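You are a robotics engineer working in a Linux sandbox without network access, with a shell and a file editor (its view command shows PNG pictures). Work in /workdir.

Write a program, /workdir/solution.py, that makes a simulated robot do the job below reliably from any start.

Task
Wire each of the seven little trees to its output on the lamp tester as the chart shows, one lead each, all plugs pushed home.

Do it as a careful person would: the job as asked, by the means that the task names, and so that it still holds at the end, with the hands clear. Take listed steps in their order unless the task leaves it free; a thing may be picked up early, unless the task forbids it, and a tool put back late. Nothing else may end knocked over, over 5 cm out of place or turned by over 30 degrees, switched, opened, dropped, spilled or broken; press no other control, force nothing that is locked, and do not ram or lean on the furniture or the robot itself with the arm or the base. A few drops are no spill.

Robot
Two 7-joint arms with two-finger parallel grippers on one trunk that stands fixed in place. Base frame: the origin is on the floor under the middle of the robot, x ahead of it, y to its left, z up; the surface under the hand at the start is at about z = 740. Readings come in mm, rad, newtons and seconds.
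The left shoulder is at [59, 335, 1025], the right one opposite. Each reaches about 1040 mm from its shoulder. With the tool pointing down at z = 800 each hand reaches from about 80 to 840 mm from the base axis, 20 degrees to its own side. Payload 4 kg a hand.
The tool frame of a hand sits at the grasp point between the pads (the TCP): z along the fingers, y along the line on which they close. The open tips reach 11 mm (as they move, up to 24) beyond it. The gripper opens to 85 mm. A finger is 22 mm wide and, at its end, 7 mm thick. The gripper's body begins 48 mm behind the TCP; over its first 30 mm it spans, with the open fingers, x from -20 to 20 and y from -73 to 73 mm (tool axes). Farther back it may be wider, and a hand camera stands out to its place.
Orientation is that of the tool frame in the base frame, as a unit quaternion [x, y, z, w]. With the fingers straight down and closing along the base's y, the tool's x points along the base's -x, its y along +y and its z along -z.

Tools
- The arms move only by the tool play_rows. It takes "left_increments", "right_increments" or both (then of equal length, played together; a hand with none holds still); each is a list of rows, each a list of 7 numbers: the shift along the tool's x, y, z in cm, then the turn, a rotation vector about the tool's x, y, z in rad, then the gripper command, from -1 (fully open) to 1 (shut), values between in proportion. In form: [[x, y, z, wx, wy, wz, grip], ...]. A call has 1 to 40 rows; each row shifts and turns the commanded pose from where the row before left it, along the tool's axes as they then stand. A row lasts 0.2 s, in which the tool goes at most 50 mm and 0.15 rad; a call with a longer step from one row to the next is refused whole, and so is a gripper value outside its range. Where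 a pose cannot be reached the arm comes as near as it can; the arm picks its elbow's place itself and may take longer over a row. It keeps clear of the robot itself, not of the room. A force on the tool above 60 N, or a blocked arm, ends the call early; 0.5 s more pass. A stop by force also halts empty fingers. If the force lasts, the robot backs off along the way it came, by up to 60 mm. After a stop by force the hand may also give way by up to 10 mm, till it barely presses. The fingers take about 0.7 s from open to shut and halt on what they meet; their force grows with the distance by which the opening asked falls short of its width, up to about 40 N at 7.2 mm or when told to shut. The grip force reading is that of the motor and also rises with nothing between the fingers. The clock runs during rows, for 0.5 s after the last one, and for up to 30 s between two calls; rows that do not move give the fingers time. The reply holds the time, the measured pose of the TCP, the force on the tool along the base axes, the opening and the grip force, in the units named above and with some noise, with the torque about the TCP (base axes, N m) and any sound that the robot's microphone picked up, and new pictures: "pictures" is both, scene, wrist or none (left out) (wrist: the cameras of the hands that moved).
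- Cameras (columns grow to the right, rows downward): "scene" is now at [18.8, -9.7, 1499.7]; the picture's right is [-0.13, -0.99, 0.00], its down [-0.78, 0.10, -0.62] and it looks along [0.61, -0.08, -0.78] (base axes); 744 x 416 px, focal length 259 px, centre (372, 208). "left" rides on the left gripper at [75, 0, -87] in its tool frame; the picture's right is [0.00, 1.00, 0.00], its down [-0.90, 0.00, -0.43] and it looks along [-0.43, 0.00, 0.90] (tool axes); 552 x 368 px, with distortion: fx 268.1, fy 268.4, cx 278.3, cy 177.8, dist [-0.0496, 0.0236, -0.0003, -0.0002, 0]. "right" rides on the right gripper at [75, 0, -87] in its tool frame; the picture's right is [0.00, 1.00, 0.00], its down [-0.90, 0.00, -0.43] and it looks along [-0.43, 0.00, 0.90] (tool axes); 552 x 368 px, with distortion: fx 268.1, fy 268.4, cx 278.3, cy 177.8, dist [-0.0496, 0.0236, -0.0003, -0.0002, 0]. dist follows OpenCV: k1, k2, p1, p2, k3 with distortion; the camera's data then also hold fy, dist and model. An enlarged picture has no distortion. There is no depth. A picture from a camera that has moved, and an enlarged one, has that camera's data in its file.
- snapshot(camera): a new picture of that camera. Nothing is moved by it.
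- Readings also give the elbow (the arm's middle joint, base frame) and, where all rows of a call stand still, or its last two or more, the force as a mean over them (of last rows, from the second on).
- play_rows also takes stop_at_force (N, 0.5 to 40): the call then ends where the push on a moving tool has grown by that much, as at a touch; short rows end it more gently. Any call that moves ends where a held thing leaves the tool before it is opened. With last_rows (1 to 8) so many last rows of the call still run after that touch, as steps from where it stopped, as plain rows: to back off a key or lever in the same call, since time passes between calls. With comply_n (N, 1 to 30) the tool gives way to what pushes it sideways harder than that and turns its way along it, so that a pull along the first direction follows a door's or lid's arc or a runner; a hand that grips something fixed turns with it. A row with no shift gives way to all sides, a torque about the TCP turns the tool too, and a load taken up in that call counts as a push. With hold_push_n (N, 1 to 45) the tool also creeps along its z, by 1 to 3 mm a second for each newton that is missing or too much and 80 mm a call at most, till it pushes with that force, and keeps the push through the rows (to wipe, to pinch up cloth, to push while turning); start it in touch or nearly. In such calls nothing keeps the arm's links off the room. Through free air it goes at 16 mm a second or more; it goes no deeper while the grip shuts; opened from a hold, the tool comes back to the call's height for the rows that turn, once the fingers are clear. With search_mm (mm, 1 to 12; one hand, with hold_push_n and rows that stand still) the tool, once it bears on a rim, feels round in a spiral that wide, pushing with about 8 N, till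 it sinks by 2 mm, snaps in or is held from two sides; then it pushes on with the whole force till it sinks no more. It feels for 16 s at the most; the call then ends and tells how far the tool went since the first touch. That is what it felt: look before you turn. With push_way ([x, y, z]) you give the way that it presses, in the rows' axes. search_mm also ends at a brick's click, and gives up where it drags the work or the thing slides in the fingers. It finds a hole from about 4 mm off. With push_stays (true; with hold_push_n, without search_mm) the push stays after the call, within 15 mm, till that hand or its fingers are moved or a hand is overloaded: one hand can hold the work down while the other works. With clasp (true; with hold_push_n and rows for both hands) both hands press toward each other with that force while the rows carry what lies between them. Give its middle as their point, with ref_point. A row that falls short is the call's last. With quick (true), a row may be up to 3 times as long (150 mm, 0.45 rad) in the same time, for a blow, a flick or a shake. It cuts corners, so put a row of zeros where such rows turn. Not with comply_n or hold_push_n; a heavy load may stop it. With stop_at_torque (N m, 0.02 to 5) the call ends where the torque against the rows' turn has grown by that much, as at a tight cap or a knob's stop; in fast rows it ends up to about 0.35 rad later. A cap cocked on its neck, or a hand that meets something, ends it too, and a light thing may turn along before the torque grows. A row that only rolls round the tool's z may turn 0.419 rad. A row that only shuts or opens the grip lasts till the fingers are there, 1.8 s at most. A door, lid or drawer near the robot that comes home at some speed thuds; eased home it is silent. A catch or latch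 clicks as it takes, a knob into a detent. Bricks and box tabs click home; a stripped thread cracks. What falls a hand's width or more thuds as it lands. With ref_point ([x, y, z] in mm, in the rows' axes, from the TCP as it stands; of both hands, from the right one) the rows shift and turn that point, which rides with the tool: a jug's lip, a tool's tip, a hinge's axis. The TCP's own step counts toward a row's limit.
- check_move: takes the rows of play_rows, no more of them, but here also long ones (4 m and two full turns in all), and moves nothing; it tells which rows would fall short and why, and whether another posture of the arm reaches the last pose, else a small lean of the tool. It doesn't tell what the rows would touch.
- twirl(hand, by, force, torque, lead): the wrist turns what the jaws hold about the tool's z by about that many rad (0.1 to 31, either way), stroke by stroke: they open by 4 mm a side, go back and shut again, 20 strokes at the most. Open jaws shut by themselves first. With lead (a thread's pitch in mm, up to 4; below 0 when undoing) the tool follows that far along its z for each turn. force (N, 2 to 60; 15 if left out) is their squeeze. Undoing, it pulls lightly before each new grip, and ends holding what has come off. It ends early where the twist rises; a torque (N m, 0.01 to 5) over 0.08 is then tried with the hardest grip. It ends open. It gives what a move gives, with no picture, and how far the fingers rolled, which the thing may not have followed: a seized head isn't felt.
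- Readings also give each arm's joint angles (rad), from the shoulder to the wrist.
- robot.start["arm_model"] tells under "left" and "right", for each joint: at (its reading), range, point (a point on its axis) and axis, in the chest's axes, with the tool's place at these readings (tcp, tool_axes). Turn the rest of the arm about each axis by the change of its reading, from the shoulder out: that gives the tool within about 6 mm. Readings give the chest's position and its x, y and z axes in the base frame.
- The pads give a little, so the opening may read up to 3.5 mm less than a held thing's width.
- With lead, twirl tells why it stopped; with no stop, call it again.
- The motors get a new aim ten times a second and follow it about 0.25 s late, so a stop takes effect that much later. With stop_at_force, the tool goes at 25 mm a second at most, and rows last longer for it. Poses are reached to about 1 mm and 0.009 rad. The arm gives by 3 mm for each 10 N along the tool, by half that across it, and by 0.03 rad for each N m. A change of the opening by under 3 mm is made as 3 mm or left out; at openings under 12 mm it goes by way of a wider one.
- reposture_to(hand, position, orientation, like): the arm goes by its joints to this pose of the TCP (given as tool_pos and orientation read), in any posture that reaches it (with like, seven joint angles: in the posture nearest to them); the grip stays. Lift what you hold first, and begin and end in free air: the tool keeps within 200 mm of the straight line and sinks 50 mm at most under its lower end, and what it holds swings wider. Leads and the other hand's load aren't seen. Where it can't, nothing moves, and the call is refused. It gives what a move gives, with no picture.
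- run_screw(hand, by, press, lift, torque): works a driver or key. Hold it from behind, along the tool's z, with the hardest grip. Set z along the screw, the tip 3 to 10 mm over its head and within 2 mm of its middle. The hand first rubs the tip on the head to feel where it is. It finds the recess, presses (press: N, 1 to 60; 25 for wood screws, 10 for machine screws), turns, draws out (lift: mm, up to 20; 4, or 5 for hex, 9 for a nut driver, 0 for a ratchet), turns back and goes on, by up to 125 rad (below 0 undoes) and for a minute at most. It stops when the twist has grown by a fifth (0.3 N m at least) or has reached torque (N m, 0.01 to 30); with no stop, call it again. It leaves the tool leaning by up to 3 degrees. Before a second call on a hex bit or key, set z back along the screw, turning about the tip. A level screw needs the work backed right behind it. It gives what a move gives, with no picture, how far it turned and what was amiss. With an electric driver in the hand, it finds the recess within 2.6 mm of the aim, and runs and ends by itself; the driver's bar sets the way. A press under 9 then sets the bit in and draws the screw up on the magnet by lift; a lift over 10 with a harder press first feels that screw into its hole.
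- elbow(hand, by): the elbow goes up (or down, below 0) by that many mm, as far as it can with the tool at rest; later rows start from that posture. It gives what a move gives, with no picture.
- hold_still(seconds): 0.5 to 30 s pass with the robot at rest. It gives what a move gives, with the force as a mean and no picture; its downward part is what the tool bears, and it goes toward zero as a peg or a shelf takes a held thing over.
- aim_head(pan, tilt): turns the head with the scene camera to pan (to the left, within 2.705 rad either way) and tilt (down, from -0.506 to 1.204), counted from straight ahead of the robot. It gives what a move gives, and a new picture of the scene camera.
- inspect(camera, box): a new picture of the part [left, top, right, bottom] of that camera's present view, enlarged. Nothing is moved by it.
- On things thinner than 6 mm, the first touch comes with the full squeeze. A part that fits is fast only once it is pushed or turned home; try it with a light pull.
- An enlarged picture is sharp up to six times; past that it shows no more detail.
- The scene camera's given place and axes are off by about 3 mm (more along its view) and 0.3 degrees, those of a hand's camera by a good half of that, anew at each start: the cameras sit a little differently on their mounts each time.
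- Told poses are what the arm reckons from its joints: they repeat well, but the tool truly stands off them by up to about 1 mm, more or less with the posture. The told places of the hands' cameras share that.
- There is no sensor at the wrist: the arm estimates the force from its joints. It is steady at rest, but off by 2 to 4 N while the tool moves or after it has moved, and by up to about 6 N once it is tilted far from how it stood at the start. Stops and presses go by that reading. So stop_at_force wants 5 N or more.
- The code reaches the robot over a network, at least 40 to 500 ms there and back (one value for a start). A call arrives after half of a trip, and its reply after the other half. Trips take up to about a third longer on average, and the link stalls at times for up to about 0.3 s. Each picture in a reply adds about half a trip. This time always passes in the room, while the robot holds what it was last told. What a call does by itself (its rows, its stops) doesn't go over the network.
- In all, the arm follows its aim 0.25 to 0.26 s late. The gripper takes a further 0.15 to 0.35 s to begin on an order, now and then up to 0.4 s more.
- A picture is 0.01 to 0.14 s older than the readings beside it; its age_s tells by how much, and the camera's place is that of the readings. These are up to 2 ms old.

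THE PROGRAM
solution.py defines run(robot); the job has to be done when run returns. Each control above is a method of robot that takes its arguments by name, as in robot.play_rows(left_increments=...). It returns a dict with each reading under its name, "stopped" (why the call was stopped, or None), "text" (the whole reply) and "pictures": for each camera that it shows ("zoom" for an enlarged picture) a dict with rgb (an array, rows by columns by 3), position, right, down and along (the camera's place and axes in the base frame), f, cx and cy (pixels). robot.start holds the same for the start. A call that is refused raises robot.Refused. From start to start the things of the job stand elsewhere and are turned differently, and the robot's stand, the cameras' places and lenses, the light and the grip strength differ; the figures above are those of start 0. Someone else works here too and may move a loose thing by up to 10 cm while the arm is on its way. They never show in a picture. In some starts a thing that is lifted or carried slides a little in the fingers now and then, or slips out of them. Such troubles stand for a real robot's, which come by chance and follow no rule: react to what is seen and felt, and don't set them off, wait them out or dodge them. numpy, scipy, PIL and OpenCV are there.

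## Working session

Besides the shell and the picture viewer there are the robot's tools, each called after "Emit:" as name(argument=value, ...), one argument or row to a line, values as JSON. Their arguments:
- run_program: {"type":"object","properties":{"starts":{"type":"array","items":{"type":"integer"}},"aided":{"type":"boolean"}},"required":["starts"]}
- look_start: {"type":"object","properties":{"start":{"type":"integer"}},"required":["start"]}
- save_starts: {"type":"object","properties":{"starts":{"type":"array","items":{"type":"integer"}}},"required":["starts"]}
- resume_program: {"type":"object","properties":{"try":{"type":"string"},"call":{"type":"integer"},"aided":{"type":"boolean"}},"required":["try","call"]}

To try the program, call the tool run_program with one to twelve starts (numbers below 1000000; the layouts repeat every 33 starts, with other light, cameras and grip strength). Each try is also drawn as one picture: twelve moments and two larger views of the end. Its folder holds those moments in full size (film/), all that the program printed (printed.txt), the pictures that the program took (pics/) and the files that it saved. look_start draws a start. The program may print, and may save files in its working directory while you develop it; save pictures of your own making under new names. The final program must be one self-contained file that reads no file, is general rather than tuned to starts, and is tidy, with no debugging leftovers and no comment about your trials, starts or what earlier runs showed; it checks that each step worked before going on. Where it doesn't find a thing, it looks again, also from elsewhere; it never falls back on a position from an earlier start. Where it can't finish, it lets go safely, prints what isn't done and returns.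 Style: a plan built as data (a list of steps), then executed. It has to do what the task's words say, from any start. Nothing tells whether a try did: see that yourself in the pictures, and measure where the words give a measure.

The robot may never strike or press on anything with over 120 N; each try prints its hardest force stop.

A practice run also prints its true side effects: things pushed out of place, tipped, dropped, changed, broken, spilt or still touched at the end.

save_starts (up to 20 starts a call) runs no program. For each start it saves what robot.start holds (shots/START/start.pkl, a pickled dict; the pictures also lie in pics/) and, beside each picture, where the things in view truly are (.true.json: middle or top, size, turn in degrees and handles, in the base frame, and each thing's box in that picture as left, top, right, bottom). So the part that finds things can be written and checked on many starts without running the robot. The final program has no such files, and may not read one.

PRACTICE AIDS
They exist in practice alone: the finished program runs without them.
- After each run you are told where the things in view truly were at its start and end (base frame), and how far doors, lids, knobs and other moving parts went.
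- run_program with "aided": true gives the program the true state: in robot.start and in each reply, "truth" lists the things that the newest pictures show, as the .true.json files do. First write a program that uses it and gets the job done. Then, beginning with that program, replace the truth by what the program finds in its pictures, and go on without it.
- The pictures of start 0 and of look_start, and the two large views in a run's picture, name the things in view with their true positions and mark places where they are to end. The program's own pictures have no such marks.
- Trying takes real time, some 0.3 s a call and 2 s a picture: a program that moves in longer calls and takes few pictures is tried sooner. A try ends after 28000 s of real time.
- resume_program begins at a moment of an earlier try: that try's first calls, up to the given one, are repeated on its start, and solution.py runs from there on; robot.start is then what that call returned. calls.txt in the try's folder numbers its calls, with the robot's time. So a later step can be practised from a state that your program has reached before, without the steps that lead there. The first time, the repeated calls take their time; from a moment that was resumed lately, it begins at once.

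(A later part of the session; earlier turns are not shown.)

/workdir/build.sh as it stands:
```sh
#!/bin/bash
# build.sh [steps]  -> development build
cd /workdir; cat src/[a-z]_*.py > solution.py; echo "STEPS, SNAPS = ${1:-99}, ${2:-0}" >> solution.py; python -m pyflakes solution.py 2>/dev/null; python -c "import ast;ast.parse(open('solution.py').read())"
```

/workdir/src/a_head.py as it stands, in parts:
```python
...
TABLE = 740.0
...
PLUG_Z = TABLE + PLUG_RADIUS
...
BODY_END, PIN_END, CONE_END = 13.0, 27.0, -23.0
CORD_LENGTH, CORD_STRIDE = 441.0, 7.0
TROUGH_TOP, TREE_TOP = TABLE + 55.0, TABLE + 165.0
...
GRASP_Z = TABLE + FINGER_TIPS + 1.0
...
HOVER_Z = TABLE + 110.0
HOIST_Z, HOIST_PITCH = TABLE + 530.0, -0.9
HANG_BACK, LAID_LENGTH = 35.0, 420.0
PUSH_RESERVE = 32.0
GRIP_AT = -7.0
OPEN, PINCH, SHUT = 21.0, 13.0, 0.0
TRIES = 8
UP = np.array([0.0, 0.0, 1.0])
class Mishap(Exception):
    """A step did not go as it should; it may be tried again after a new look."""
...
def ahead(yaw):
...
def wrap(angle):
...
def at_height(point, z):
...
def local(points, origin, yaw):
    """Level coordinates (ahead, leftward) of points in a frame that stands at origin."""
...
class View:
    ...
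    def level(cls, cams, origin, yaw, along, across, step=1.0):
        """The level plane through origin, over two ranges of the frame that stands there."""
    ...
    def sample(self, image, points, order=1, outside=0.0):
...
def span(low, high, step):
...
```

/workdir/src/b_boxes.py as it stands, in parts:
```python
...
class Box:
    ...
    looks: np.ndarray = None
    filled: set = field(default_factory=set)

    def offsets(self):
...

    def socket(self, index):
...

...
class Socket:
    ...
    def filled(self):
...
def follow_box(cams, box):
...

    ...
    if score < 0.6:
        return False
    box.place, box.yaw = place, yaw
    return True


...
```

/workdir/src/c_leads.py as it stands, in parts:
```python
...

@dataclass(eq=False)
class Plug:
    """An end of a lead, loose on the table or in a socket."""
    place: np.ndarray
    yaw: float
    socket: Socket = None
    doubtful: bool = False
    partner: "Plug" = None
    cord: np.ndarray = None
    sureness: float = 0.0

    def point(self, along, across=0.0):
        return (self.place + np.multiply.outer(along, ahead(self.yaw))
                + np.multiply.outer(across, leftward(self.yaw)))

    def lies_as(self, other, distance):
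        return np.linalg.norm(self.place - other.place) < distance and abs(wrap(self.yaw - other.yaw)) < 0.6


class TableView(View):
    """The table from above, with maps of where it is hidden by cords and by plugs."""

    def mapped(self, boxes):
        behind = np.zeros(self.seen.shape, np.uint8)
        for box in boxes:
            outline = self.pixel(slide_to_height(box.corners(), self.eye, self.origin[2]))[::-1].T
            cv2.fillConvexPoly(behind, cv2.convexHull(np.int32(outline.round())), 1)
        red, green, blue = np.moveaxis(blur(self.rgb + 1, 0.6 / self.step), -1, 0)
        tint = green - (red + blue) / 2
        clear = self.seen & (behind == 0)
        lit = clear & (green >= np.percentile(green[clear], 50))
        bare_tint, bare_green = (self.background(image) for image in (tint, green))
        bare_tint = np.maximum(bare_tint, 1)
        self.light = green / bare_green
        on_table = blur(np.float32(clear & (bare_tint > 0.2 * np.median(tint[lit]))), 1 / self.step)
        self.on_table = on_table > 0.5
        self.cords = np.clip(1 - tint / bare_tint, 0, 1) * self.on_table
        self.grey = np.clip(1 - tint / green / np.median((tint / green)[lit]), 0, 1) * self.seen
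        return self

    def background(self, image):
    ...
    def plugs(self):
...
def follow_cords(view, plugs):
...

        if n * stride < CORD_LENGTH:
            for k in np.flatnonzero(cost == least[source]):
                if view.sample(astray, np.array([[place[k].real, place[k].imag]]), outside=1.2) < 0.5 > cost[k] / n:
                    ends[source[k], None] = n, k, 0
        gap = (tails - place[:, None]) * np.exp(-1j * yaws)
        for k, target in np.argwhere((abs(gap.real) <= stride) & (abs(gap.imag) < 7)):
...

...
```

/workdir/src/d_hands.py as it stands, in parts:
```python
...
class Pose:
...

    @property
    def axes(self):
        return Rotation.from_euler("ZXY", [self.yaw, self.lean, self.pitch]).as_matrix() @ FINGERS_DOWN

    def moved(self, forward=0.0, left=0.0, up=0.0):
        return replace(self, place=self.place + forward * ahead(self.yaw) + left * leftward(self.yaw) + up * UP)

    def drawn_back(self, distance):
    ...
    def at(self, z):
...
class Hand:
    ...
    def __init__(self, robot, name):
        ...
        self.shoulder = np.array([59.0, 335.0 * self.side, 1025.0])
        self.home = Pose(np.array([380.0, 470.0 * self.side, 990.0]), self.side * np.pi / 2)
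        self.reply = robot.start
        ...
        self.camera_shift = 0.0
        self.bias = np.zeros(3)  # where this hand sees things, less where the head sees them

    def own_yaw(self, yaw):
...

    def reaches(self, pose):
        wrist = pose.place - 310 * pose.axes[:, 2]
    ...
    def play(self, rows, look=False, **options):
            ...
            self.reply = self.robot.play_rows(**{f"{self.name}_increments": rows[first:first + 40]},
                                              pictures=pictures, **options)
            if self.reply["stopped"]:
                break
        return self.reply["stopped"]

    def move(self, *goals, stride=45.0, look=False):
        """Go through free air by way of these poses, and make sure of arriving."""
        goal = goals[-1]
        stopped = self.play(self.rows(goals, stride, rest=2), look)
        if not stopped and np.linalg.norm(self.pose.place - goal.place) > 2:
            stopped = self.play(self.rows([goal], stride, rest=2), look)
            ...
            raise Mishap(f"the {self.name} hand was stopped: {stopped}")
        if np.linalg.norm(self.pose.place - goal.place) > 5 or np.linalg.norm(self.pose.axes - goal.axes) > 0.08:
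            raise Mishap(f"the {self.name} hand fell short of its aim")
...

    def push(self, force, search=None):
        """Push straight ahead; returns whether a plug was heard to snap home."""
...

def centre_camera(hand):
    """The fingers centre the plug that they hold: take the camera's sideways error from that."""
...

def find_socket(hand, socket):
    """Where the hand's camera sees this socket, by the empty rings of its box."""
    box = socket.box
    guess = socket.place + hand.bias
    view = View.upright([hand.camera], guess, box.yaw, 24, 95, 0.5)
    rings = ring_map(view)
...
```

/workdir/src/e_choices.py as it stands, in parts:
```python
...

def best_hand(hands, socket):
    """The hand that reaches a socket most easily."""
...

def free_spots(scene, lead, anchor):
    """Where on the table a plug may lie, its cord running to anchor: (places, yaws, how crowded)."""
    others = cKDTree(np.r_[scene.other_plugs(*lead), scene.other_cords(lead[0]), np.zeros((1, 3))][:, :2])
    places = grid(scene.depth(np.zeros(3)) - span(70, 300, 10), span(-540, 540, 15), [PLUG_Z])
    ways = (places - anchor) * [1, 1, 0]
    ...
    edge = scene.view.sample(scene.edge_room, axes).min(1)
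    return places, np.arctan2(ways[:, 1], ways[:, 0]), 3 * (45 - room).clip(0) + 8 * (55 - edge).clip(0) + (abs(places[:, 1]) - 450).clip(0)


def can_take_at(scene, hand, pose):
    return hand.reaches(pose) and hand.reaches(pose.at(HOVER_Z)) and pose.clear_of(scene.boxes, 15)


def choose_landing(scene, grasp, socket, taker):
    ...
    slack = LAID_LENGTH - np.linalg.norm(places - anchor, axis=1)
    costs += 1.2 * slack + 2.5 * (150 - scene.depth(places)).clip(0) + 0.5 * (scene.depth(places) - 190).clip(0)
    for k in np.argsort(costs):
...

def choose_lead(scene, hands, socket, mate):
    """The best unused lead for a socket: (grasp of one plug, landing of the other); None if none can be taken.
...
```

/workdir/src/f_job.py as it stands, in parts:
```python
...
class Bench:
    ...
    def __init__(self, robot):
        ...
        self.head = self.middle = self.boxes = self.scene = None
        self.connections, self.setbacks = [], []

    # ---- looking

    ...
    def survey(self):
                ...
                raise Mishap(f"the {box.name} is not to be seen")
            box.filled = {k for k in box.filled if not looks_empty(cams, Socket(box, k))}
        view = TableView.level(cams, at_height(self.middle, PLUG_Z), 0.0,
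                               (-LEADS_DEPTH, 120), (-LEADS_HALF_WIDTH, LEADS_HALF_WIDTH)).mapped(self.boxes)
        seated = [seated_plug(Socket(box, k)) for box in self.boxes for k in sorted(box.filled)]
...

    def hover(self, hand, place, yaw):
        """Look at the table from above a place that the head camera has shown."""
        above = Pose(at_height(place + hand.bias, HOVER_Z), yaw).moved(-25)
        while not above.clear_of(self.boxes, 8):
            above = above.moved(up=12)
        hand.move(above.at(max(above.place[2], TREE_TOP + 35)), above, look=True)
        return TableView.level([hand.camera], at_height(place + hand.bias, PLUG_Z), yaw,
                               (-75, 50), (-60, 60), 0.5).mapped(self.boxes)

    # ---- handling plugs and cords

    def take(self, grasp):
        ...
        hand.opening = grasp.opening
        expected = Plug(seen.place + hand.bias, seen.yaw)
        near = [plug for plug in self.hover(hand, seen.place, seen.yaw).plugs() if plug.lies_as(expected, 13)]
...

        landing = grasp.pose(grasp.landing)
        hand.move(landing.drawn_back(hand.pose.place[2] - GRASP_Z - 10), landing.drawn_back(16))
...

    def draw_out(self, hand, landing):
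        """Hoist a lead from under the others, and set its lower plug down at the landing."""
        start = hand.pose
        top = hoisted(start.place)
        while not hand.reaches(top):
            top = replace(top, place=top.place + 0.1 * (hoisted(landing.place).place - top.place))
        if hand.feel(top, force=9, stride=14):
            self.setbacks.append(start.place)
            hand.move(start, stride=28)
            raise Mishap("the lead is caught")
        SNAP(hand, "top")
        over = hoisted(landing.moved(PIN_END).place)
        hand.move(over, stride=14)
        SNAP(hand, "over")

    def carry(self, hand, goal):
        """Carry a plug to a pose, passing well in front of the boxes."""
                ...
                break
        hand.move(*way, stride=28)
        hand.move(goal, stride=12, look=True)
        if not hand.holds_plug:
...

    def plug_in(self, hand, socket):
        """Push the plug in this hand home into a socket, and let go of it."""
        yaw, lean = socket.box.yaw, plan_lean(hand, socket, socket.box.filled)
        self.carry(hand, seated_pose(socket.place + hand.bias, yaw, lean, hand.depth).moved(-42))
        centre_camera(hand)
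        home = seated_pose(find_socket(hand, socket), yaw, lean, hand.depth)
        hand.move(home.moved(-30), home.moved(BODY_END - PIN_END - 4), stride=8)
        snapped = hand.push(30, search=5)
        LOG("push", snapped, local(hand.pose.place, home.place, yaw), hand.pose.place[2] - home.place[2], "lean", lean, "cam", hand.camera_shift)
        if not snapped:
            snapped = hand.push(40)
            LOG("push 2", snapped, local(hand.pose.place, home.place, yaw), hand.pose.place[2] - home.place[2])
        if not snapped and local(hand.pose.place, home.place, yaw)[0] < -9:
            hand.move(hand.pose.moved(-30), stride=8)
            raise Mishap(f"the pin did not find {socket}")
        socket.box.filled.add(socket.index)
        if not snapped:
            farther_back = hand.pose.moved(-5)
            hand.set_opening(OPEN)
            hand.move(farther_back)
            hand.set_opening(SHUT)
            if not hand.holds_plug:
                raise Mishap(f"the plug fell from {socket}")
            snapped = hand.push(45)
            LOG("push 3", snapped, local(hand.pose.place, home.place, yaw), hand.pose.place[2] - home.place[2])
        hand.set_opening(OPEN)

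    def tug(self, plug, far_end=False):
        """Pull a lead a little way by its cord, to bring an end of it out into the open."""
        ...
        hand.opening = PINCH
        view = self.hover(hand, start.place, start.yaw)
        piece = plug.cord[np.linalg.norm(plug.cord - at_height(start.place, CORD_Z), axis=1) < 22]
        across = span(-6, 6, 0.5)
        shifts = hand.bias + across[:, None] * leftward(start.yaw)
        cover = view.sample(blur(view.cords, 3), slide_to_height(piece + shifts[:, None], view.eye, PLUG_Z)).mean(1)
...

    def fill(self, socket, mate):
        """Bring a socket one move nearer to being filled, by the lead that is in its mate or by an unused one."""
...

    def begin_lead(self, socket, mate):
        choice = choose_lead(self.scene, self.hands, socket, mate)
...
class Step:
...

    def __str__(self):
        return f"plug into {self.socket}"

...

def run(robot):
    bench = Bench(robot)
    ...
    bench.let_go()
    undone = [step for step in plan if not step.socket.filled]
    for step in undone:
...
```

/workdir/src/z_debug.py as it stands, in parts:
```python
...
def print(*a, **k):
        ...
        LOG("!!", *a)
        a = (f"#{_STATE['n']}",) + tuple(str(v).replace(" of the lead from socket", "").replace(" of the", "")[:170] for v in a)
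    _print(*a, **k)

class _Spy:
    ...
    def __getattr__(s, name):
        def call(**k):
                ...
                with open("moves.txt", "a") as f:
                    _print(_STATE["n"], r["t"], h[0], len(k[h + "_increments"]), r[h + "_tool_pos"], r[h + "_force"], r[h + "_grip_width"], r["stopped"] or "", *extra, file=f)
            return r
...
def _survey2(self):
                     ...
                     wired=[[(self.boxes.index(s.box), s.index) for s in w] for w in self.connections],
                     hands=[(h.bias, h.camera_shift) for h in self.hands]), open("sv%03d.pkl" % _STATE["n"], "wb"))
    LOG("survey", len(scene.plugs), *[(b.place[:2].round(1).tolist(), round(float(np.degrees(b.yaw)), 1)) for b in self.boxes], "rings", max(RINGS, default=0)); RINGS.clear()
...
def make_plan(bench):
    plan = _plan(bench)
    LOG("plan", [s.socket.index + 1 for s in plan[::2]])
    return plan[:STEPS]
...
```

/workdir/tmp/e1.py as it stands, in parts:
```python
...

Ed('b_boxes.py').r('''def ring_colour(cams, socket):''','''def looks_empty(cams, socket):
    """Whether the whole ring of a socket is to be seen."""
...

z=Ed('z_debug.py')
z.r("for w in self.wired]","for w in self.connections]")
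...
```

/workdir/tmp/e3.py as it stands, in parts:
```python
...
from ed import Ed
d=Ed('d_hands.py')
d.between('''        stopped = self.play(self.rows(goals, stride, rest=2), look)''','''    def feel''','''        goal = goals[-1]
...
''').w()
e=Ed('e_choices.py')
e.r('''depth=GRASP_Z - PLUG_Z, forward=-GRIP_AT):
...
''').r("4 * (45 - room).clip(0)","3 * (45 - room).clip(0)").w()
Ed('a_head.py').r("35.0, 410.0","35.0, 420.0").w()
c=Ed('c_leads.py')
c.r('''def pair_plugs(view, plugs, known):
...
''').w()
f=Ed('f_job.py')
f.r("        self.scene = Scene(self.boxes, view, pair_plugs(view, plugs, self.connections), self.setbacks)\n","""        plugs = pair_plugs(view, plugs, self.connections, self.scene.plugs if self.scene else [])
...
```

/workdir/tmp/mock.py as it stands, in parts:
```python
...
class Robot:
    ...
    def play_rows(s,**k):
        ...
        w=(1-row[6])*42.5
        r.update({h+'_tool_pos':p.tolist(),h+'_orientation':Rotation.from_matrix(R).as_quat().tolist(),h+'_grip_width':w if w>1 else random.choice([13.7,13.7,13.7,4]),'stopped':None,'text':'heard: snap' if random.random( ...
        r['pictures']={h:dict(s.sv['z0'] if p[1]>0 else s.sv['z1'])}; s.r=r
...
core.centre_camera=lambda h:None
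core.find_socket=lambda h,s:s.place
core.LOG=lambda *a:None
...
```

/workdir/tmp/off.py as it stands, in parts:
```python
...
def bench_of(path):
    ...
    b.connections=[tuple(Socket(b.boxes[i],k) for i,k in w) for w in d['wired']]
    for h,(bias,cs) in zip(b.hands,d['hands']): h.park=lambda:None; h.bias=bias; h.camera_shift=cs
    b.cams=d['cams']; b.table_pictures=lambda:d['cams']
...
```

```bash
cd /workdir; cp -r src tmp/src_v2; cd tmp; cat > e20.py <<'E'
from ed import Ed
Ed('a_head.py').r('''HOIST_Z, HOIST_PITCH = TABLE + 530.0, -0.9
HANG_BACK, LAID_LENGTH = 35.0, 420.0
''','''HOIST_Z, HOIST_PITCH = TABLE + 530.0, -0.9
TRAIL_Z, TRAIL_LENGTH, TRAIL_SLIDE = TABLE + 430.0, 230.0, 60.0
HANG_BACK, LAID_LENGTH = 15.0, 420.0
UPPER_ARM, FOREARM, WRIST_TO_TOOL = 421.0, 314.0, 310.0
''').w()

Ed('b_boxes.py').r('''    filled: set = field(default_factory=set)
''','''    steady: bool = False  # it stands against the rail
    filled: set = field(default_factory=set)
    snapped: set = field(default_factory=set)
''').r('''        return False
    box.place, box.yaw = place, yaw
''','''        return False
    box.steady &= np.linalg.norm(place - box.place) < 6 and abs(yaw - box.yaw) < 0.03
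    box.place, box.yaw = place, yaw
''').r('''    def __str__(self):
        return f"socket''','''    @property
    def snapped(self):
        return self.index in self.box.snapped

    def __str__(self):
        return f"socket''').w()

Ed('c_leads.py').between('''        if n * stride < CORD_LENGTH:
''','''        gap = (tails''','''        for k in np.flatnonzero((cost == least[source]) & (n * stride < CORD_LENGTH)):
            on_cord = view.sample(astray, np.array([[place[k].real, place[k].imag]]), outside=1.2) < 0.5
            if on_cord and n - ends.get((source[k], None), [0])[0] <= 6:
                ends[source[k], None] = n, k, 0
''').w()

e=Ed('d_hands.py')
e.r('''np.array([380.0, 470.0 * self.side, 990.0])''','''np.array([395.0, 480.0 * self.side, 990.0])''')
e.r('''        self.bias = np.zeros(3)  # where this hand sees things, less where the head sees them
''','''        self.home_posture = None
        self.heard_snap = False
''')
e.between('''    def reaches(self, pose):''','''    @property
    def pose(self)''','''    def wrist(self, pose):
        """Where the wrist is in this pose, from the shoulder."""
        return pose.place - WRIST_TO_TOOL * pose.axes[:, 2] - self.shoulder

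    def reaches(self, pose):
        return 258 < np.linalg.norm(self.wrist(pose)) < 722 and -0.42 < self.side * self.own_yaw(pose.yaw) < 4.3

    def ease(self, pose):
        """How far the arm is, in this pose, from having its upper arm upright, its wrist folded or its elbow straight."""
        wrist = self.wrist(pose)
        distance = np.linalg.norm(wrist)
        spread = (UPPER_ARM ** 2 + distance ** 2 - FOREARM ** 2) / (2 * UPPER_ARM * distance)
        rise = np.arcsin(wrist[2] / distance) + np.arccos(np.clip(spread, -1, 1))
        elbow = UPPER_ARM * (np.cos(rise) * ahead(np.arctan2(wrist[1], wrist[0])) + np.sin(rise) * UP)
        fold = np.arccos(np.clip((wrist - elbow) @ pose.axes[:, 2] / FOREARM, -1, 1))
        return min(np.pi / 2 - 0.1 - rise, 2.04 - fold, (720 - distance) / 200)

    def hoisted(self, place, z=HOIST_Z):
        """The easiest pose at this height from which a lead hangs over a place."""
        poses = [Pose(at_height(place, z), self.side * yaw, pitch=HOIST_PITCH).moved(HANG_BACK)
                 for yaw in span(0, 2.1, 0.1)]
        return max(poses, key=lambda pose: self.ease(pose) + 0.03 * abs(pose.yaw))

''')
e.r('''                                              pictures=pictures, **options)
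''','''                                              pictures=pictures, **options)
            self.heard_snap |= any("heard" in line and "snap" in line for line in self.reply["text"].splitlines())
''')
e.between('''    def push(self, force''','''def centre_camera''','''    def push(self, force, **options):
        """Push straight ahead with this force."""
        self.play(self.rows([], 0, rest=10), hold_push_n=force, push_way=[-1, 0, 0], **options)

    def park(self):
        """Rise along the fingers, clear of the trees, go out of the head camera's view and unwind the arm."""
        pose = self.pose
        if np.linalg.norm(pose.place - self.home.place) > 10:
            if pose.place[2] < TREE_TOP + 30:
                out = pose.drawn_back(max(0.0, HOVER_Z - pose.place[2]))
                self.move(out, replace(out, place=at_height(out.place - [40, 0, 0], TREE_TOP + 45)), slack=15)
            self.move(self.home, slack=15)
        posture = np.array(self.reply[f"{self.name}_joint angles"])
        if self.home_posture is None:
            self.home_posture = posture
        elif abs(posture - self.home_posture).max() > 0.9:
            LOG("reposture", self.name, posture)
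            self.reply = self.robot.reposture_to(
                hand=self.name, position=self.home.place.tolist(), like=self.home_posture.tolist(),
                orientation=Rotation.from_matrix(self.home.axes).as_quat().tolist())


class HeadError:
    """How the places that the head camera gives are off: by a shift, a stretch and a turn, learnt from the hands."""

    def __init__(self):
        self.terms, self.offsets = np.diag([0.3, 0.3, 150.0, 400.0]), np.zeros(4)

    @staticmethod
    def terms_at(place):
        x, y = place[0] - 500, place[1]
        return np.array([[1, 0, x, -y], [0, 1, y, x]])

    def learn(self, place, found):
        self.terms = np.r_[self.terms, self.terms_at(place)]
        self.offsets = np.r_[self.offsets, (found - place)[:2]]

    def corrected(self, place):
        fit = np.linalg.lstsq(self.terms, self.offsets, rcond=None)[0]
        return place + [*self.terms_at(place) @ fit, 0]


''')
e.r('''    def move(self, *goals, stride=45.0, look=False):
        """Go through free air by way of these poses, and make sure of arriving."""''','''    def move(self, *goals, stride=45.0, look=False, slack=2.0):
        """Go through free air by way of these poses, and make sure of arriving within slack."""''')
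e.r('''goal.place) > 2:''','''goal.place) > slack:''').r('''goal.place) > 5 or np.linalg.norm(self.pose.axes - goal.axes) > 0.08:''','''goal.place) > slack + 3 or np.linalg.norm(self.pose.axes - goal.axes) > 0.08:''')
e.r('''def find_socket(hand, socket):
    """Where the hand's camera sees this socket, by the empty rings of its box."""
    box = socket.box
    guess = socket.place + hand.bias
''','''def find_socket(hand, socket, guess):
    """Where near guess the hand's camera sees this socket, by the empty rings of its box."""
    box = socket.box
''')
e.w()

e=Ed('e_choices.py')
e.between('''def best_hand(''','''def free_spots''','''def best_hand(hands, thing):
    """The hand that reaches a socket or a box most easily."""
    return min(hands, key=lambda hand: np.linalg.norm(thing.place - hand.shoulder))


''')
e.r('''span(70, 300, 10), span(-540, 540, 15)''','''span(70, 230, 10), span(-510, 510, 15)''')
e.r('''    return places, np.arctan2(ways[:, 1], ways[:, 0]), 3 * (45 - room).clip(0) + 8 * (55 - edge).clip(0) + (abs(places[:, 1]) - 450).clip(0)
''','''    crowding = 3 * (45 - room).clip(0) + 8 * (55 - edge).clip(0) + (abs(places[:, 1]) - 450).clip(0)
    return places, np.arctan2(ways[:, 1], ways[:, 0]), crowding
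''')
e.r('''    return hand.reaches(pose) and hand.reaches(pose.at(HOVER_Z)) and pose.clear_of(scene.boxes, 15)
''','''    return (hand.reaches(pose) and hand.reaches(pose.at(HOVER_Z)) and pose.clear_of(scene.boxes, 15)
            and 0.3 < hand.side * hand.own_yaw(pose.yaw) < 3.5)
''')
e.between('''    costs += 1.2 * slack''','''def choose_lead''','''    costs += 1.2 * slack + 3 * (abs(scene.depth(places) - 130) - 15).clip(0)
    for k in np.argsort(costs):
        pose = Pose(at_height(places[k], GRASP_Z), yaws[k])
        if slack[k] > 0 and can_take_at(scene, taker, pose):
            if grasp.hand.ease(grasp.hand.hoisted(pose.moved(TRAIL_SLIDE).place)) > 0:
                return costs[k], pose
    return None


''')
e.w()

e=Ed('f_job.py')
e.r('''        self.connections, self.setbacks = [], []
''','''        self.connections, self.setbacks = [], []
        self.head_error = HeadError()
''')
e.r('''Socket(box, k))}
''','''Socket(box, k))}
            box.snapped &= box.filled
''')
e.between('''    def hover(self''','''    # ---- handling''','''    def hover(self, hand, place, yaw):
        """Look at the table from above a place."""
        above = Pose(at_height(place, HOVER_Z), yaw).moved(-25)
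        while not above.clear_of(self.boxes, 8):
            above = above.moved(up=12)
        hand.move(above.at(max(above.place[2], TREE_TOP + 35)), above, look=True)
        view = TableView.level([hand.camera], at_height(place, PLUG_Z), yaw, (-75, 50), (-60, 60), 0.5)
        return view.mapped(self.boxes)

''')
e.between('''        expected = Plug(seen.place + hand.bias''','''        landing = grasp.pose(grasp.landing)''','''        expected = Plug(self.head_error.corrected(seen.place), seen.yaw)
        near = [plug for plug in self.hover(hand, expected.place, seen.yaw).plugs() if plug.lies_as(expected, 14)]
        if not near:
            raise Mishap("the plug is not where it was")
        grasp = replace(grasp, plug=min(near, key=lambda plug: np.linalg.norm(plug.place - expected.place)))
        LOG("hover", (grasp.plug.place - expected.place)[:2], wrap(grasp.plug.yaw - seen.yaw), grasp.plug.doubtful)
        self.head_error.learn(seen.place, grasp.plug.place)

''')
e.between('''    def draw_out(self''','''    def carry(self''','''    def draw_out(self, hand, landing):
        """Hoist a lead from under the others, and trail its lower plug on the table to the landing."""
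        start, touchdown = hand.pose, landing.moved(TRAIL_SLIDE)
        tops = [hand.hoisted(place) for place in np.linspace(start.place, touchdown.place, 9)]
        if hand.feel(next(top for top in tops if hand.ease(top) > 0), force=9, stride=14):
            self.setbacks.append(start.place)
            hand.move(start, stride=28)
            raise Mishap("the lead is caught or has slipped")
        SNAP(hand, "top")
        hand.move(tops[-1], stride=14, slack=10)
        SNAP(hand, "over")
        hand.move(hand.hoisted(touchdown.moved(-TRAIL_LENGTH).place, TRAIL_Z), stride=18, slack=10)
        SNAP(hand, "trail")

''')
e.r('''        hand.move(*way, stride=28)
''','''        hand.move(*way, stride=28, slack=5)
''')
e.between('''    def plug_in(self''','''    def tug(self''','''    def plug_in(self, hand, socket):
        """Push the plug in this hand home into a socket, and let go of it."""
        yaw, lean = socket.box.yaw, plan_lean(hand, socket, socket.box.filled)
        guess = self.head_error.corrected(socket.place)
        self.carry(hand, seated_pose(guess, yaw, lean, hand.depth).moved(-42))
        centre_camera(hand)
        place = find_socket(hand, socket, guess)
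        self.head_error.learn(socket.place, place)
        home = seated_pose(place, yaw, lean, hand.depth)
        hand.move(home.moved(-30), home.moved(BODY_END - PIN_END - 4), stride=8)
        hand.heard_snap = False
        hand.push(30, search_mm=5)
        LOG("push", hand.heard_snap, local(hand.pose.place, home.place, yaw), hand.pose.place[2] - home.place[2], "lean", lean, "cam", hand.camera_shift)
        if not hand.heard_snap:
            hand.feel(hand.pose.moved(25), force=36, stride=1.5)
            LOG("push 2", hand.heard_snap, local(hand.pose.place, home.place, yaw), hand.pose.place[2] - home.place[2])
        if not hand.heard_snap and local(hand.pose.place, home.place, yaw)[0] < -11:
            hand.move(hand.pose.moved(-30), stride=8)
            raise Mishap(f"the pin did not find {socket}")
        self.leave_in(hand, socket)

    def leave_in(self, hand, socket):
        hand.set_opening(OPEN)
        socket.box.filled.add(socket.index)
        if hand.heard_snap:
            socket.box.snapped.add(socket.index)

''')
e.r('''        view = self.hover(hand, start.place, start.yaw)
''','''        expected = self.head_error.corrected(start.place)
        view = self.hover(hand, expected, start.yaw)
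''').r('''        shifts = hand.bias + across''','''        shifts = expected - start.place + across''')
e.between('''    def fill(self, socket''','''    def begin_lead''','''    def steady(self, box):
        """Push a light box gently against the rail behind it, so that it does not give way to the plugs."""
        hand = best_hand(self.hands, box)
        hand.opening = WIDE
        face = Pose(at_height(self.head_error.corrected(box.place), box.top - 22), 0.0, pitch=-0.25).drawn_back(11)
        before = face.moved(-32 - WIDE / 2 * abs(np.tan(box.yaw)))
        hand.move(before.at(TREE_TOP + 45), before)
        box.steady = hand.feel(face.moved(35), force=14, stride=3)
        LOG("steady", box.name, box.steady, hand.pose.place - face.place, hand.reply[hand.name + "_force"])
        hand.move(hand.pose.moved(-25))

    def press_home(self, socket):
        """Take a plug that sits in its socket anew, and push it as hard as a plug may need."""
        hand = best_hand(self.hands, socket)
        lean = plan_lean(hand, socket, socket.box.filled)
        if lean is None:
            raise Mishap(f"no hand reaches {socket}")
        grip = seated_pose(self.head_error.corrected(socket.place), socket.box.yaw, lean).moved(-9)
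        hand.opening = OPEN
        hand.move(grip.drawn_back(70).moved(-30).at(TREE_TOP + 45), grip.drawn_back(70), grip.drawn_back(25))
        if hand.feel(grip, force=8):
            raise Mishap("the fingers came down on something")
        hand.heard_snap = False
        hand.set_opening(SHUT)
        if not hand.holds_plug:
            raise Mishap("the fingers did not close on the plug")
        hand.push(45)
        LOG("press", hand.heard_snap, hand.pose.place - grip.place)
        self.leave_in(hand, socket)

''')
e.between('''@dataclass
class Step:''','''def run(robot)''','''@dataclass
class Steady:
    """A step: set a box against the rail."""
    box: Box
    tries: int = 0

    @property
    def done(self):
        return self.box.steady or len(self.box.snapped) == self.box.count

    def work(self, bench):
        bench.steady(self.box)

    def __str__(self):
        return f"set the {self.box.name} against the rail"


@dataclass
class Fill:
    """A step: push a plug home into socket; its lead's other plug belongs in mate."""
    socket: Socket
    mate: Socket
    tries: int = 0

    @property
    def done(self):
        return self.socket.snapped

    def work(self, bench):
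        if self.socket.filled:
            bench.press_home(self.socket)
        elif self.mate.filled:
            bench.finish_lead(self.socket, bench.scene.seated(self.mate))
        else:
            bench.begin_lead(self.socket, self.mate)

    def __str__(self):
        return f"push a plug home into {self.socket}"


def make_plan(bench):
    """First the boxes, then two steps for each tree: its output, and the tree itself.

    Each hand fills its farthest output first, while there is room to lean over the nearer ones.
    """
    def order(connection):
        tree, output = connection
        hand = best_hand(bench.hands, tree)
        return -hand.side, hand.side * output.place[1]

    return [Steady(box) for box in bench.boxes] + [
        step for tree, output in sorted(bench.connections, key=order)
        for step in (Fill(output, tree), Fill(tree, output))]


def carry_out(bench, plan):
    """Look, and work at the first step that is not done, until all are done or one fails too often."""
    step = plan[0]
    while step.tries < TRIES:
        try:
            bench.survey()
            step = next((step for step in plan if not step.done), None)
            if step is None:
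                return
            step.work(bench)
        except (Mishap, bench.robot.Refused) as trouble:
            print(f"{step}: {trouble}")
            bench.let_go()
        step.tries += 1


''')
e.r('''if not step.socket.filled]''','''if not step.done]''')
e.w()
Ed('a_head.py').r('''OPEN, PINCH, SHUT = 21.0''','''WIDE, OPEN, PINCH, SHUT = 85.0, 21.0''').w()

e=Ed('z_debug.py')
e.r('''[(h.bias, h.camera_shift) for h in self.hands])''','''[(0, h.camera_shift) for h in self.hands], err=vars(self.head_error))''')
e.r('''[s.socket.index + 1 for s in plan[::2]]''','''[s.socket.index + 1 for s in plan[3::2]]''')
e.r('''        a = (f"#{_STATE['n']}",) + tuple(str(v).replace(" of the lead from socket", "").replace(" of the", "")[:170] for v in a)
''','''        _STATE["s"] += 1
        if _STATE["s"] > 3 and "All seven" not in a[0]: return
        a = (f"#{_STATE['n']}",) + tuple(str(v).replace("push a plug home into socket", "").replace(" of the", "")[:110] for v in a)
''')
e.r('''r[h + "_grip_width"], r["stopped"] or "", *extra''','''r[h + "_grip_width"], np.round(r[h + "_joint angles"], 1).tolist(), (r["stopped"] or "").split("; the commanded")[0], *extra''')
e.w()
E
python e20.py; sed -i 's/core.find_socket=lambda h,s:s.place/core.find_socket=lambda h,s,g:g/; s/^    def hold_still.*/&\n    def reposture_to(s,**k): return s.r/' mock.py; sed -i "s/h.bias=bias; //" off.py; grep -n "bias" ../src/*.py; python mock.py 0 | tail -15
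```

```text
Not done: push a plug home into socket 6 of the tester
Not done: push a plug home into socket 4 of the long trough
Not done: push a plug home into socket 4 of the tester
Not done: push a plug home into socket 2 of the long trough
Not done: push a plug home into socket 2 of the tester
Not done: push a plug home into socket 1 of the long trough
Not done: push a plug home into socket 1 of the tester
Not done: push a plug home into socket 3 of the long trough
Not done: push a plug home into socket 3 of the tester
Not done: push a plug home into socket 1 of the short trough
Not done: push a plug home into socket 5 of the tester
Not done: push a plug home into socket 3 of the short trough
Not done: push a plug home into socket 7 of the tester
Not done: push a plug home into socket 2 of the short trough
sim s 134.8
```

```bash
cd /workdir/tmp; sed -i "s/'stopped':None,'text'/'stopped':'touch' if k.get('stop_at_force')==14 else None,'text'/" mock.py; python mock.py 0 | head -12; cat t9.py; cat > t13.py <<'E'
from off import *
core.LOG=lambda *a:None
for f in ('013_start0/sv008','013_start1/sv008','013_start2/sv008','013_start3/sv008','013_start4/sv008','013_start7/sv008','013_start18/sv008'):
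    b=bench_of(f+'.pkl'); s=b.survey(); print(f,b.boxes[0].place)
    for st in make_plan(b)[3::2]:
        t=time.time(); c=choose_lead(s,b.hands,st.socket,st.mate)
        if not c: print('  ',st.socket.index+1,None); continue
        g,l=c; h=g.hand; td=l.moved(TRAIL_SLIDE)
        way=[g.pose(GRIP_AT).drawn_back(53)]+[next(t for t in [h.hoisted(p) for p in np.linspace(g.plug.place,td.place,9)] if h.ease(t)>0),h.hoisted(td.place),h.hoisted(td.moved(-TRAIL_LENGTH).place,TRAIL_Z),seated_pose(st.socket.place,0,plan_lean(h,st.socket,set())).moved(-42,up=30)]
        way=[replace(w,yaw=h.own_yaw(w.yaw)) for w in way]
        print('  ',st.socket.index+1,h.name[0],g.plug.place[:2].round(),'d%3.0f y%4.0f yaw %.2f'%(s.depth(l.place),l.place[1],l.yaw),'yaws',np.round([w.yaw for w in way],1),'ease',np.round([min(h.ease(p) for p in a.steps_to(c,20)) for a,c in zip(way,way[1:])],2),'%.1fs'%(time.time()-t))
E
python t13.py
```

```text
push a plug home into socket 6 of the tester: the plug slipped
push a plug home into socket 6 of the tester: the plug slipped
push a plug home into socket 6 of the tester: the plug slipped
push a plug home into socket 6 of the tester: the fingers did not close on the plug alone
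push a plug home into socket 6 of the tester: the plug slipped
Not done: push a plug home into socket 6 of the tester
Not done: push a plug home into socket 4 of the long trough
Not done: push a plug home into socket 4 of the tester
Not done: push a plug home into socket 2 of the long trough
Not done: push a plug home into socket 2 of the tester
Not done: push a plug home into socket 1 of the long trough
Not done: push a plug home into socket 1 of the tester
from off import *
import mock
for i in (0,1,2,7,13,18):
    b=Bench(mock.Robot(i)); b.find_things(); plan=make_plan(b); t=time.time(); sc=b.survey()
    print('start',i,[ (bx.place[:2].round(),round(bx.yaw,2)) for bx in b.boxes], len(sc.plugs))
    filled=set()
    for st in plan[::2]:
        t=time.time(); c=choose_lead(sc,b.hands,st.socket,st.mate)
        h=best_hand(b.hands,st.mate)
        print('  ',st.socket.index+1,'lean',plan_lean(h,st.socket,filled),plan_lean(h,st.mate,set()), c and (c[0].hand.name,c[0].plug.place[:2].round(),round(c[0].cost),c[1].place[:2].round(),round(c[1].yaw,2)), round(time.time()-t,1))
        filled.add(st.socket.index)
013_start0/sv008 [699.73 -80.26 770.  ]
   6 l [562. 246.] d130 y 255 yaw 1.73 yaws [1.6 1.  1.2 0.7 0. ] ease [0.29 0.26 0.28 0.32] 1.1s
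   4 l [562. 246.] d140 y 330 yaw 1.75 yaws [1.6 1.  1.3 0.9 0. ] ease [0.29 0.24 0.24 0.31] 1.9s
   2 l [635. 318.] d140 y 405 yaw 1.75 yaws [1.6 0.9 1.5 1.1 0. ] ease [0.31 0.26 0.27 0.33] 3.4s
   1 l [635. 318.] d140 y 435 yaw 1.75 yaws [1.6 0.9 1.5 1.2 0. ] ease [0.31 0.28 0.28 0.3 ] 3.1s
   3 r [ 593. -354.] d110 y-450 yaw -1.68 yaws [-1.5 -1.2 -1.4 -1.2  0. ] ease [0.31 0.31 0.31 0.32] 2.8s
   5 r [ 655. -168.] d120 y-510 yaw -1.71 yaws [-1.5 -0.5 -1.5 -1.3  0. ] ease [0.32 0.24 0.32 0.34] 3.5s
   7 r [ 655. -168.] d120 y-510 yaw -1.75 yaws [-1.5 -0.5 -1.5 -1.3  0. ] ease [0.32 0.24 0.32 0.33] 3.3s
013_start1/sv008 [647.22 -33.16 770.  ]
   6 l [600. 385.] d150 y 300 yaw 1.75 yaws [1.6 1.2 1.4 0.9 0. ] ease [0.33 0.16 0.17 0.27] 1.5s
   4 l [600. 385.] d150 y 375 yaw 1.75 yaws [1.6 1.2 1.5 1.1 0. ] ease [0.33 0.19 0.19 0.33] 2.3s
   2 l [600. 385.] d140 y 450 yaw 1.73 yaws [1.6 1.2 1.6 1.3 0. ] ease [0.33 0.23 0.23 0.3 ] 3.5s
   1 l [600. 385.] d130 y 495 yaw 1.70 yaws [1.6 1.2 1.7 1.3 0. ] ease [0.33 0.25 0.27 0.25] 3.9s
   3 r [ 506. -323.] d140 y-405 yaw -1.73 yaws [-1.6 -1.3 -1.6 -1.2  0. ] ease [0.18 0.18 0.2  0.33] 2.7s
   5 r [610. -97.] d140 y-480 yaw -1.73 yaws [-1.5 -0.5 -1.7 -1.3  0. ] ease [0.29 0.22 0.25 0.26] 3.6s
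   7 r [610. -97.] d140 y-510 yaw -1.75 yaws [-1.5 -0.5 -1.7 -1.4  0. ] ease [0.29 0.2  0.26 0.24] 4.2s
013_start2/sv008 [602.67 -81.   770.  ]
   6 l [522. 337.] d140 y 255 yaw 1.74 yaws [1.5 1.3 1.3 0.8 0. ] ease [0.21 0.12 0.13 0.29] 0.9s
   4 l [522. 337.] d150 y 330 yaw 1.76 yaws [1.5 1.3 1.5 1.  0. ] ease [0.21 0.11 0.11 0.29] 1.6s
   2 l [479. 402.] d150 y 405 yaw 1.77 yaws [1.4 1.5 1.7 1.2 0. ] ease [0.15 0.13 0.14 0.24] 2.5s
   1 l [479. 402.] d140 y 435 yaw 1.75 yaws [1.4 1.5 1.7 1.3 0. ] ease [0.15 0.16 0.16 0.23] 2.7s
   3 r [ 490. -397.] d140 y-450 yaw -1.74 yaws [-1.5 -1.4 -1.7 -1.3  0. ] ease [0.16 0.16 0.15 0.21] 2.6s
   5 r [ 514. -150.] d140 y-510 yaw -1.75 yaws [-1.6 -0.8 -1.8 -1.5  0. ] ease [0.25 0.13 0.19 0.18] 3.2s
   7 r [ 514. -150.] d140 y-510 yaw -1.79 yaws [-1.6 -0.8 -1.8 -1.5  0. ] ease [0.25 0.12 0.19 0.16] 3.2s
013_start3/sv008 [649.31 -29.18 770.  ]
   6 l [547. 364.] d140 y 300 yaw 1.76 yaws [1.7 1.3 1.4 0.9 0. ] ease [0.26 0.16 0.17 0.28] 1.0s
   4 l [547. 364.] d140 y 375 yaw 1.76 yaws [1.7 1.3 1.5 1.1 0. ] ease [0.26 0.18 0.18 0.33] 1.9s
   2 l [547. 364.] d140 y 450 yaw 1.76 yaws [1.7 1.3 1.6 1.3 0. ] ease [0.26 0.2  0.2  0.29] 2.7s
   1 l [547. 364.] d140 y 495 yaw 1.76 yaws [1.7 1.3 1.7 1.4 0. ] ease [0.26 0.24 0.24 0.26] 3.8s
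   3 r [ 570. -305.] d100 y-405 yaw -1.66 yaws [-1.6 -1.1 -1.5 -1.1  0. ] ease [0.29 0.27 0.27 0.32] 1.6s
   5 r [ 570. -305.] d110 y-480 yaw -1.69 yaws [-1.6 -1.1 -1.6 -1.3  0. ] ease [0.29 0.25 0.26 0.28] 2.3s
   7 r [ 570. -305.] d120 y-510 yaw -1.73 yaws [-1.6 -1.1 -1.7 -1.4  0. ] ease [0.29 0.25 0.28 0.25] 2.4s
013_start4/sv008 [550.94 -29.28 770.  ]
   6 l [443. 342.] d110 y 300 yaw 1.68 yaws [1.6 1.4 1.5 1.  0. ] ease [0.11 0.06 0.07 0.3 ] 1.1s
   4 l [443. 342.] d120 y 375 yaw 1.71 yaws [1.6 1.4 1.7 1.2 0. ] ease [0.11 0.07 0.08 0.22] 1.9s
   2 l [492. 378.] d140 y 450 yaw 1.76 yaws [1.6 1.4 1.9 1.4 0. ] ease [0.19 0.08 0.09 0.14] 2.9s
   1 l [492. 378.] d140 y 495 yaw 1.75 yaws [1.6 1.4 1.9 1.5 0. ] ease [0.19 0.12 0.1  0.11] 3.4s
   3 r [ 409. -388.] d130 y-405 yaw -1.73 yaws [-1.6 -1.5 -1.7 -1.3  0. ] ease [0.03 0.05 0.07 0.2 ] 2.1s
   5 r [ 409. -388.] d130 y-480 yaw -1.73 yaws [-1.6 -1.5 -1.9 -1.5  0. ] ease [0.03 0.05 0.13 0.14] 2.8s
   7 r [ 499. -110.] d140 y-510 yaw -1.77 yaws [-1.5 -0.7 -2.  -1.6  0. ] ease [0.25 0.09 0.12 0.09] 2.9s
013_start7/sv008 [649.27 -76.7  770.  ]
   6 l [609. 346.] d150 y 255 yaw 1.77 yaws [1.6 1.1 1.3 0.8 0. ] ease [0.33 0.15 0.17 0.28] 0.7s
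   4 l [609. 346.] d130 y 330 yaw 1.72 yaws [1.6 1.1 1.4 1.  0. ] ease [0.33 0.21 0.22 0.31] 1.1s
   2 l [609. 346.] d150 y 405 yaw 1.77 yaws [1.6 1.1 1.6 1.2 0. ] ease [0.33 0.2  0.2  0.32] 1.6s
   1 l [609. 346.] d140 y 450 yaw 1.74 yaws [1.6 1.1 1.6 1.3 0. ] ease [0.33 0.22 0.22 0.3 ] 1.8s
   3 r [ 526. -422.] d140 y-450 yaw -1.74 yaws [-1.5 -1.4 -1.6 -1.3  0. ] ease [0.23 0.22 0.22 0.3 ] 2.3s
   5 r [ 526. -422.] d140 y-510 yaw -1.75 yaws [-1.5 -1.4 -1.7 -1.4  0. ] ease [0.23 0.23 0.25 0.25] 3.5s
   7 r [ 526. -422.] d140 y-510 yaw -1.79 yaws [-1.5 -1.4 -1.7 -1.4  0. ] ease [0.23 0.23 0.25 0.23] 3.7s
013_start18/sv008 [645.63 -27.11 770.  ]
   6 l [572. 382.] d110 y 300 yaw 1.66 yaws [1.6 1.3 1.3 0.9 0. ] ease [0.29 0.24 0.25 0.3 ] 1.4s
   4 l [529. 440.] d140 y 375 yaw 1.74 yaws [1.4 1.4 1.5 1.1 0. ] ease [0.21 0.2  0.2  0.33] 1.9s
   2 l [529. 440.] d140 y 450 yaw 1.74 yaws [1.4 1.4 1.6 1.3 0. ] ease [0.21 0.22 0.22 0.29] 2.8s
   1 l [572. 382.] d150 y 495 yaw 1.76 yaws [1.6 1.3 1.7 1.4 0. ] ease [0.29 0.24 0.23 0.26] 2.8s
   3 r [ 579. -303.] d110 y-405 yaw -1.66 yaws [-1.6 -1.1 -1.5 -1.1  0. ] ease [0.31 0.27 0.26 0.32] 1.6s
   5 r [ 579. -303.] d120 y-480 yaw -1.68 yaws [-1.6 -1.1 -1.6 -1.3  0. ] ease [0.31 0.26 0.26 0.27] 2.2s
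   7 r [ 579. -303.] d140 y-510 yaw -1.75 yaws [-1.6 -1.1 -1.7 -1.4  0. ] ease [0.31 0.25 0.25 0.24] 2.2s
```

```bash
cd /workdir; ./build.sh
```

```text
(no output)
```

Emit:
run_program(
  starts=[0,2,3,4],
)

```text
start 0: the program ran to its end; ended at 775 s after 271 calls; force stops 0; side effects: none; picture: runs/016_start0/film.png
truly, at the start (base frame, mm): test lead middle [465.0, 16.0, 743.0]; lead plug middle [457.0, 260.0, 747.0], turned -179.0 degrees; lead plug middle [475.0, -227.0, 747.0], turned 3.0 degrees; test lead middle [510.0, -167.0, 742.0]; lead plug middle [493.0, 77.0, 747.0], turned -176.0 degrees; lead plug middle [528.0, -410.0, 747.0], turned 5.0 degrees; test lead middle [525.0, -11.0, 743.0]; lead plug middle [512.0, 233.0, 747.0], turned 3.0 degrees; lead plug middle [535.0, -254.0, 747.0], turned -177.0 degrees; test lead middle [584.0, -106.0, 743.0]; lead plug middle [574.0, 138.0, 747.0], turned 2.0 degrees; lead plug middle [588.0, -350.0, 747.0], turned -179.0 degrees; test lead middle [566.0, 5.0, 742.0]; lead plug middle [561.0, 249.0, 747.0], turned -178.0 degrees; lead plug middle [552.0, -238.0, 747.0], turned -9.0 degrees; test lead middle [625.0, -162.0, 743.0]
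truly, at the end (base frame, mm): test lead middle [561.0, -270.0, 753.0]; lead plug middle [687.0, -340.0, 770.0], turned 90.0 degrees; lead plug middle [687.0, -193.0, 770.0], turned 88.0 degrees; test lead middle [577.0, -256.0, 753.0]; lead plug middle [687.0, -402.0, 770.0], turned 89.0 degrees; lead plug middle [687.0, -117.0, 770.0], turned 92.0 degrees; test lead middle [562.0, 116.0, 753.0]; lead plug middle [687.0, 35.0, 770.0], turned 86.0 degrees; lead plug middle [687.0, 186.0, 770.0], turned 92.0 degrees; test lead middle [570.0, -160.0, 752.0]; lead plug middle [687.0, -278.0, 770.0], turned 89.0 degrees; lead plug middle [687.0, -41.0, 770.0], turned 92.0 degrees; test lead middle [580.0, -27.0, 750.0]; lead plug middle [687.0, -155.0, 770.0], turned -89.0 degrees; lead plug middle [687.0, 124.0, 770.0], turned -92.0 degrees; test lead middle [586.0, 150.0, 752.0]
#271 All seven trees are wired.

start 2: the program ran to its end; ended at 753 s after 287 calls; force stops 0; side effects: none; picture: runs/016_start2/film.png
truly, at the start (base frame, mm): test lead middle [434.0, 160.0, 743.0]; lead plug middle [472.0, 400.0, 747.0], turned 168.0 degrees; lead plug middle [381.0, -77.0, 747.0], turned -10.0 degrees; test lead middle [406.0, -155.0, 743.0]; lead plug middle [402.0, 89.0, 747.0], turned -171.0 degrees; lead plug middle [410.0, -399.0, 747.0], turned 1.0 degrees; test lead middle [471.0, -66.0, 744.0]; lead plug middle [538.0, 166.0, 747.0], turned -9.0 degrees; lead plug middle [429.0, -302.0, 747.0], turned -178.0 degrees; test lead middle [467.0, -149.0, 744.0]; lead plug middle [461.0, 94.0, 747.0], turned -1.0 degrees; lead plug middle [487.0, -392.0, 747.0], turned -175.0 degrees; test lead middle [516.0, 93.0, 744.0];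 lead plug middle [515.0, 337.0, 747.0], turned 178.0 degrees; lead plug middle [509.0, -151.0, 747.0], turned -4.0 degrees; test lead middle [463.0, -41.0, 743.0]
truly, at the end (base frame, mm): test lead middle [484.0, 150.0, 752.0]; lead plug middle [587.0, -2.0, 770.0], turned -88.0 degrees; lead plug middle [587.0, 304.0, 770.0], turned 101.0 degrees; test lead middle [478.0, -259.0, 753.0]; lead plug middle [587.0, -402.0, 770.0], turned 87.0 degrees; lead plug middle [587.0, -116.0, 770.0], turned -92.0 degrees; test lead middle [468.0, 132.0, 752.0]; lead plug middle [587.0, 36.0, 770.0], turned 89.0 degrees; lead plug middle [587.0, 180.0, 770.0], turned 91.0 degrees; test lead middle [471.0, -169.0, 755.0]; lead plug middle [587.0, -279.0, 770.0], turned -92.0 degrees; lead plug middle [587.0, -40.0, 770.0], turned -83.0 degrees; test lead middle [476.0, -22.0, 751.0]; lead plug middle [587.0, -154.0, 770.0], turned -86.0 degrees; lead plug middle [587.0, 118.0, 770.0], turned 93.0 degrees; test lead middle [462.0, -254.0, 753.0]
#287 All seven trees are wired.

start 3: the program ran to its end; ended at 843 s after 279 calls; force stops 0; side effects: none; picture: runs/016_start3/film.png
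truly, at the start (base frame, mm): test lead middle [423.0, 131.0, 743.0]; lead plug middle [415.0, 375.0, 747.0], turned -178.0 degrees; lead plug middle [434.0, -112.0, 747.0], turned 3.0 degrees; test lead middle [468.0, -165.0, 743.0]; lead plug middle [465.0, 78.0, 747.0], turned 176.0 degrees; lead plug middle [487.0, -408.0, 747.0], turned 2.0 degrees; test lead middle [440.0, 57.0, 743.0]; lead plug middle [458.0, 300.0, 747.0], turned -4.0 degrees; lead plug middle [418.0, -186.0, 747.0], turned 175.0 degrees; test lead middle [483.0, -84.0, 744.0]; lead plug middle [546.0, 152.0, 747.0], turned 166.0 degrees; lead plug middle [438.0, -322.0, 747.0], turned -1.0 degrees; test lead middle [510.0, 41.0, 742.0]; lead plug middle [531.0, 284.0, 747.0], turned 174.0 degrees; lead plug middle [488.0, -203.0, 747.0], turned -5.0 degrees; test lead middle [569.0, -59.0, 743.0]
truly, at the end (base frame, mm): test lead middle [511.0, -216.0, 753.0]; lead plug middle [637.0, -292.0, 770.0], turned 90.0 degrees; lead plug middle [637.0, -142.0, 770.0], turned 91.0 degrees; test lead middle [520.0, -118.0, 752.0]; lead plug middle [637.0, -230.0, 770.0], turned 89.0 degrees; lead plug middle [637.0, 10.0, 770.0], turned 91.0 degrees; test lead middle [512.0, 148.0, 753.0]; lead plug middle [637.0, 86.0, 770.0], turned -89.0 degrees; lead plug middle [637.0, 229.0, 770.0], turned 92.0 degrees; test lead middle [529.0, -207.0, 753.0]; lead plug middle [637.0, -354.0, 770.0], turned 86.0 degrees; lead plug middle [637.0, -66.0, 770.0], turned -93.0 degrees; test lead middle [527.0, 24.0, 750.0]; lead plug middle [637.0, -104.0, 770.0], turned -81.0 degrees; lead plug middle [637.0, 167.0, 770.0], turned 92.0 degrees; test lead middle [534.0, 197.0, 752.0]
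#279 All seven trees are wired.

start 4: the program ran to its end; ended at 856 s after 275 calls; force stops 0; side effects: none; picture: runs/016_start4/film.png
truly, at the start (base frame, mm): test lead middle [323.0, -1.0, 743.0]; lead plug middle [324.0, 242.0, 747.0], turned -180.0 degrees; lead plug middle [300.0, -242.0, 747.0], turned -15.0 degrees; test lead middle [342.0, -148.0, 742.0]; lead plug middle [355.0, 95.0, 747.0], turned 176.0 degrees; lead plug middle [330.0, -392.0, 747.0], turned -2.0 degrees; test lead middle [381.0, 78.0, 743.0]; lead plug middle [373.0, 322.0, 747.0], turned 2.0 degrees; lead plug middle [387.0, -166.0, 747.0], turned -179.0 degrees; test lead middle [415.0, -145.0, 743.0]; lead plug middle [422.0, 99.0, 747.0], turned -1.0 degrees; lead plug middle [406.0, -388.0, 747.0], turned 178.0 degrees; test lead middle [440.0, 98.0, 742.0]; lead plug middle [439.0, 342.0, 747.0], turned -180.0 degrees; lead plug middle [444.0, -146.0, 747.0], turned 1.0 degrees; test lead middle [460.0, -66.0, 743.0]
truly, at the end (base frame, mm): test lead middle [412.0, -219.0, 752.0]; lead plug middle [537.0, -302.0, 770.0], turned 89.0 degrees; lead plug middle [537.0, -142.0, 770.0], turned -97.0 degrees; test lead middle [413.0, 181.0, 752.0]; lead plug middle [537.0, 86.0, 770.0], turned 89.0 degrees; lead plug middle [537.0, 251.0, 770.0], turned 90.0 degrees; test lead middle [440.0, 207.0, 752.0]; lead plug middle [537.0, 48.0, 770.0], turned -87.0 degrees; lead plug middle [537.0, 375.0, 770.0], turned 93.0 degrees; test lead middle [422.0, -112.0, 751.0]; lead plug middle [537.0, -240.0, 770.0], turned 89.0 degrees; lead plug middle [537.0, 10.0, 770.0], turned 91.0 degrees; test lead middle [430.0, 37.0, 750.0]; lead plug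 middle [535.0, -104.0, 770.0], turned 88.0 degrees; lead plug middle [537.0, 189.0, 770.0], turned 93.0 degrees; test lead middle [431.0, -214.0, 752.0]
#275 All seven trees are wired.
```

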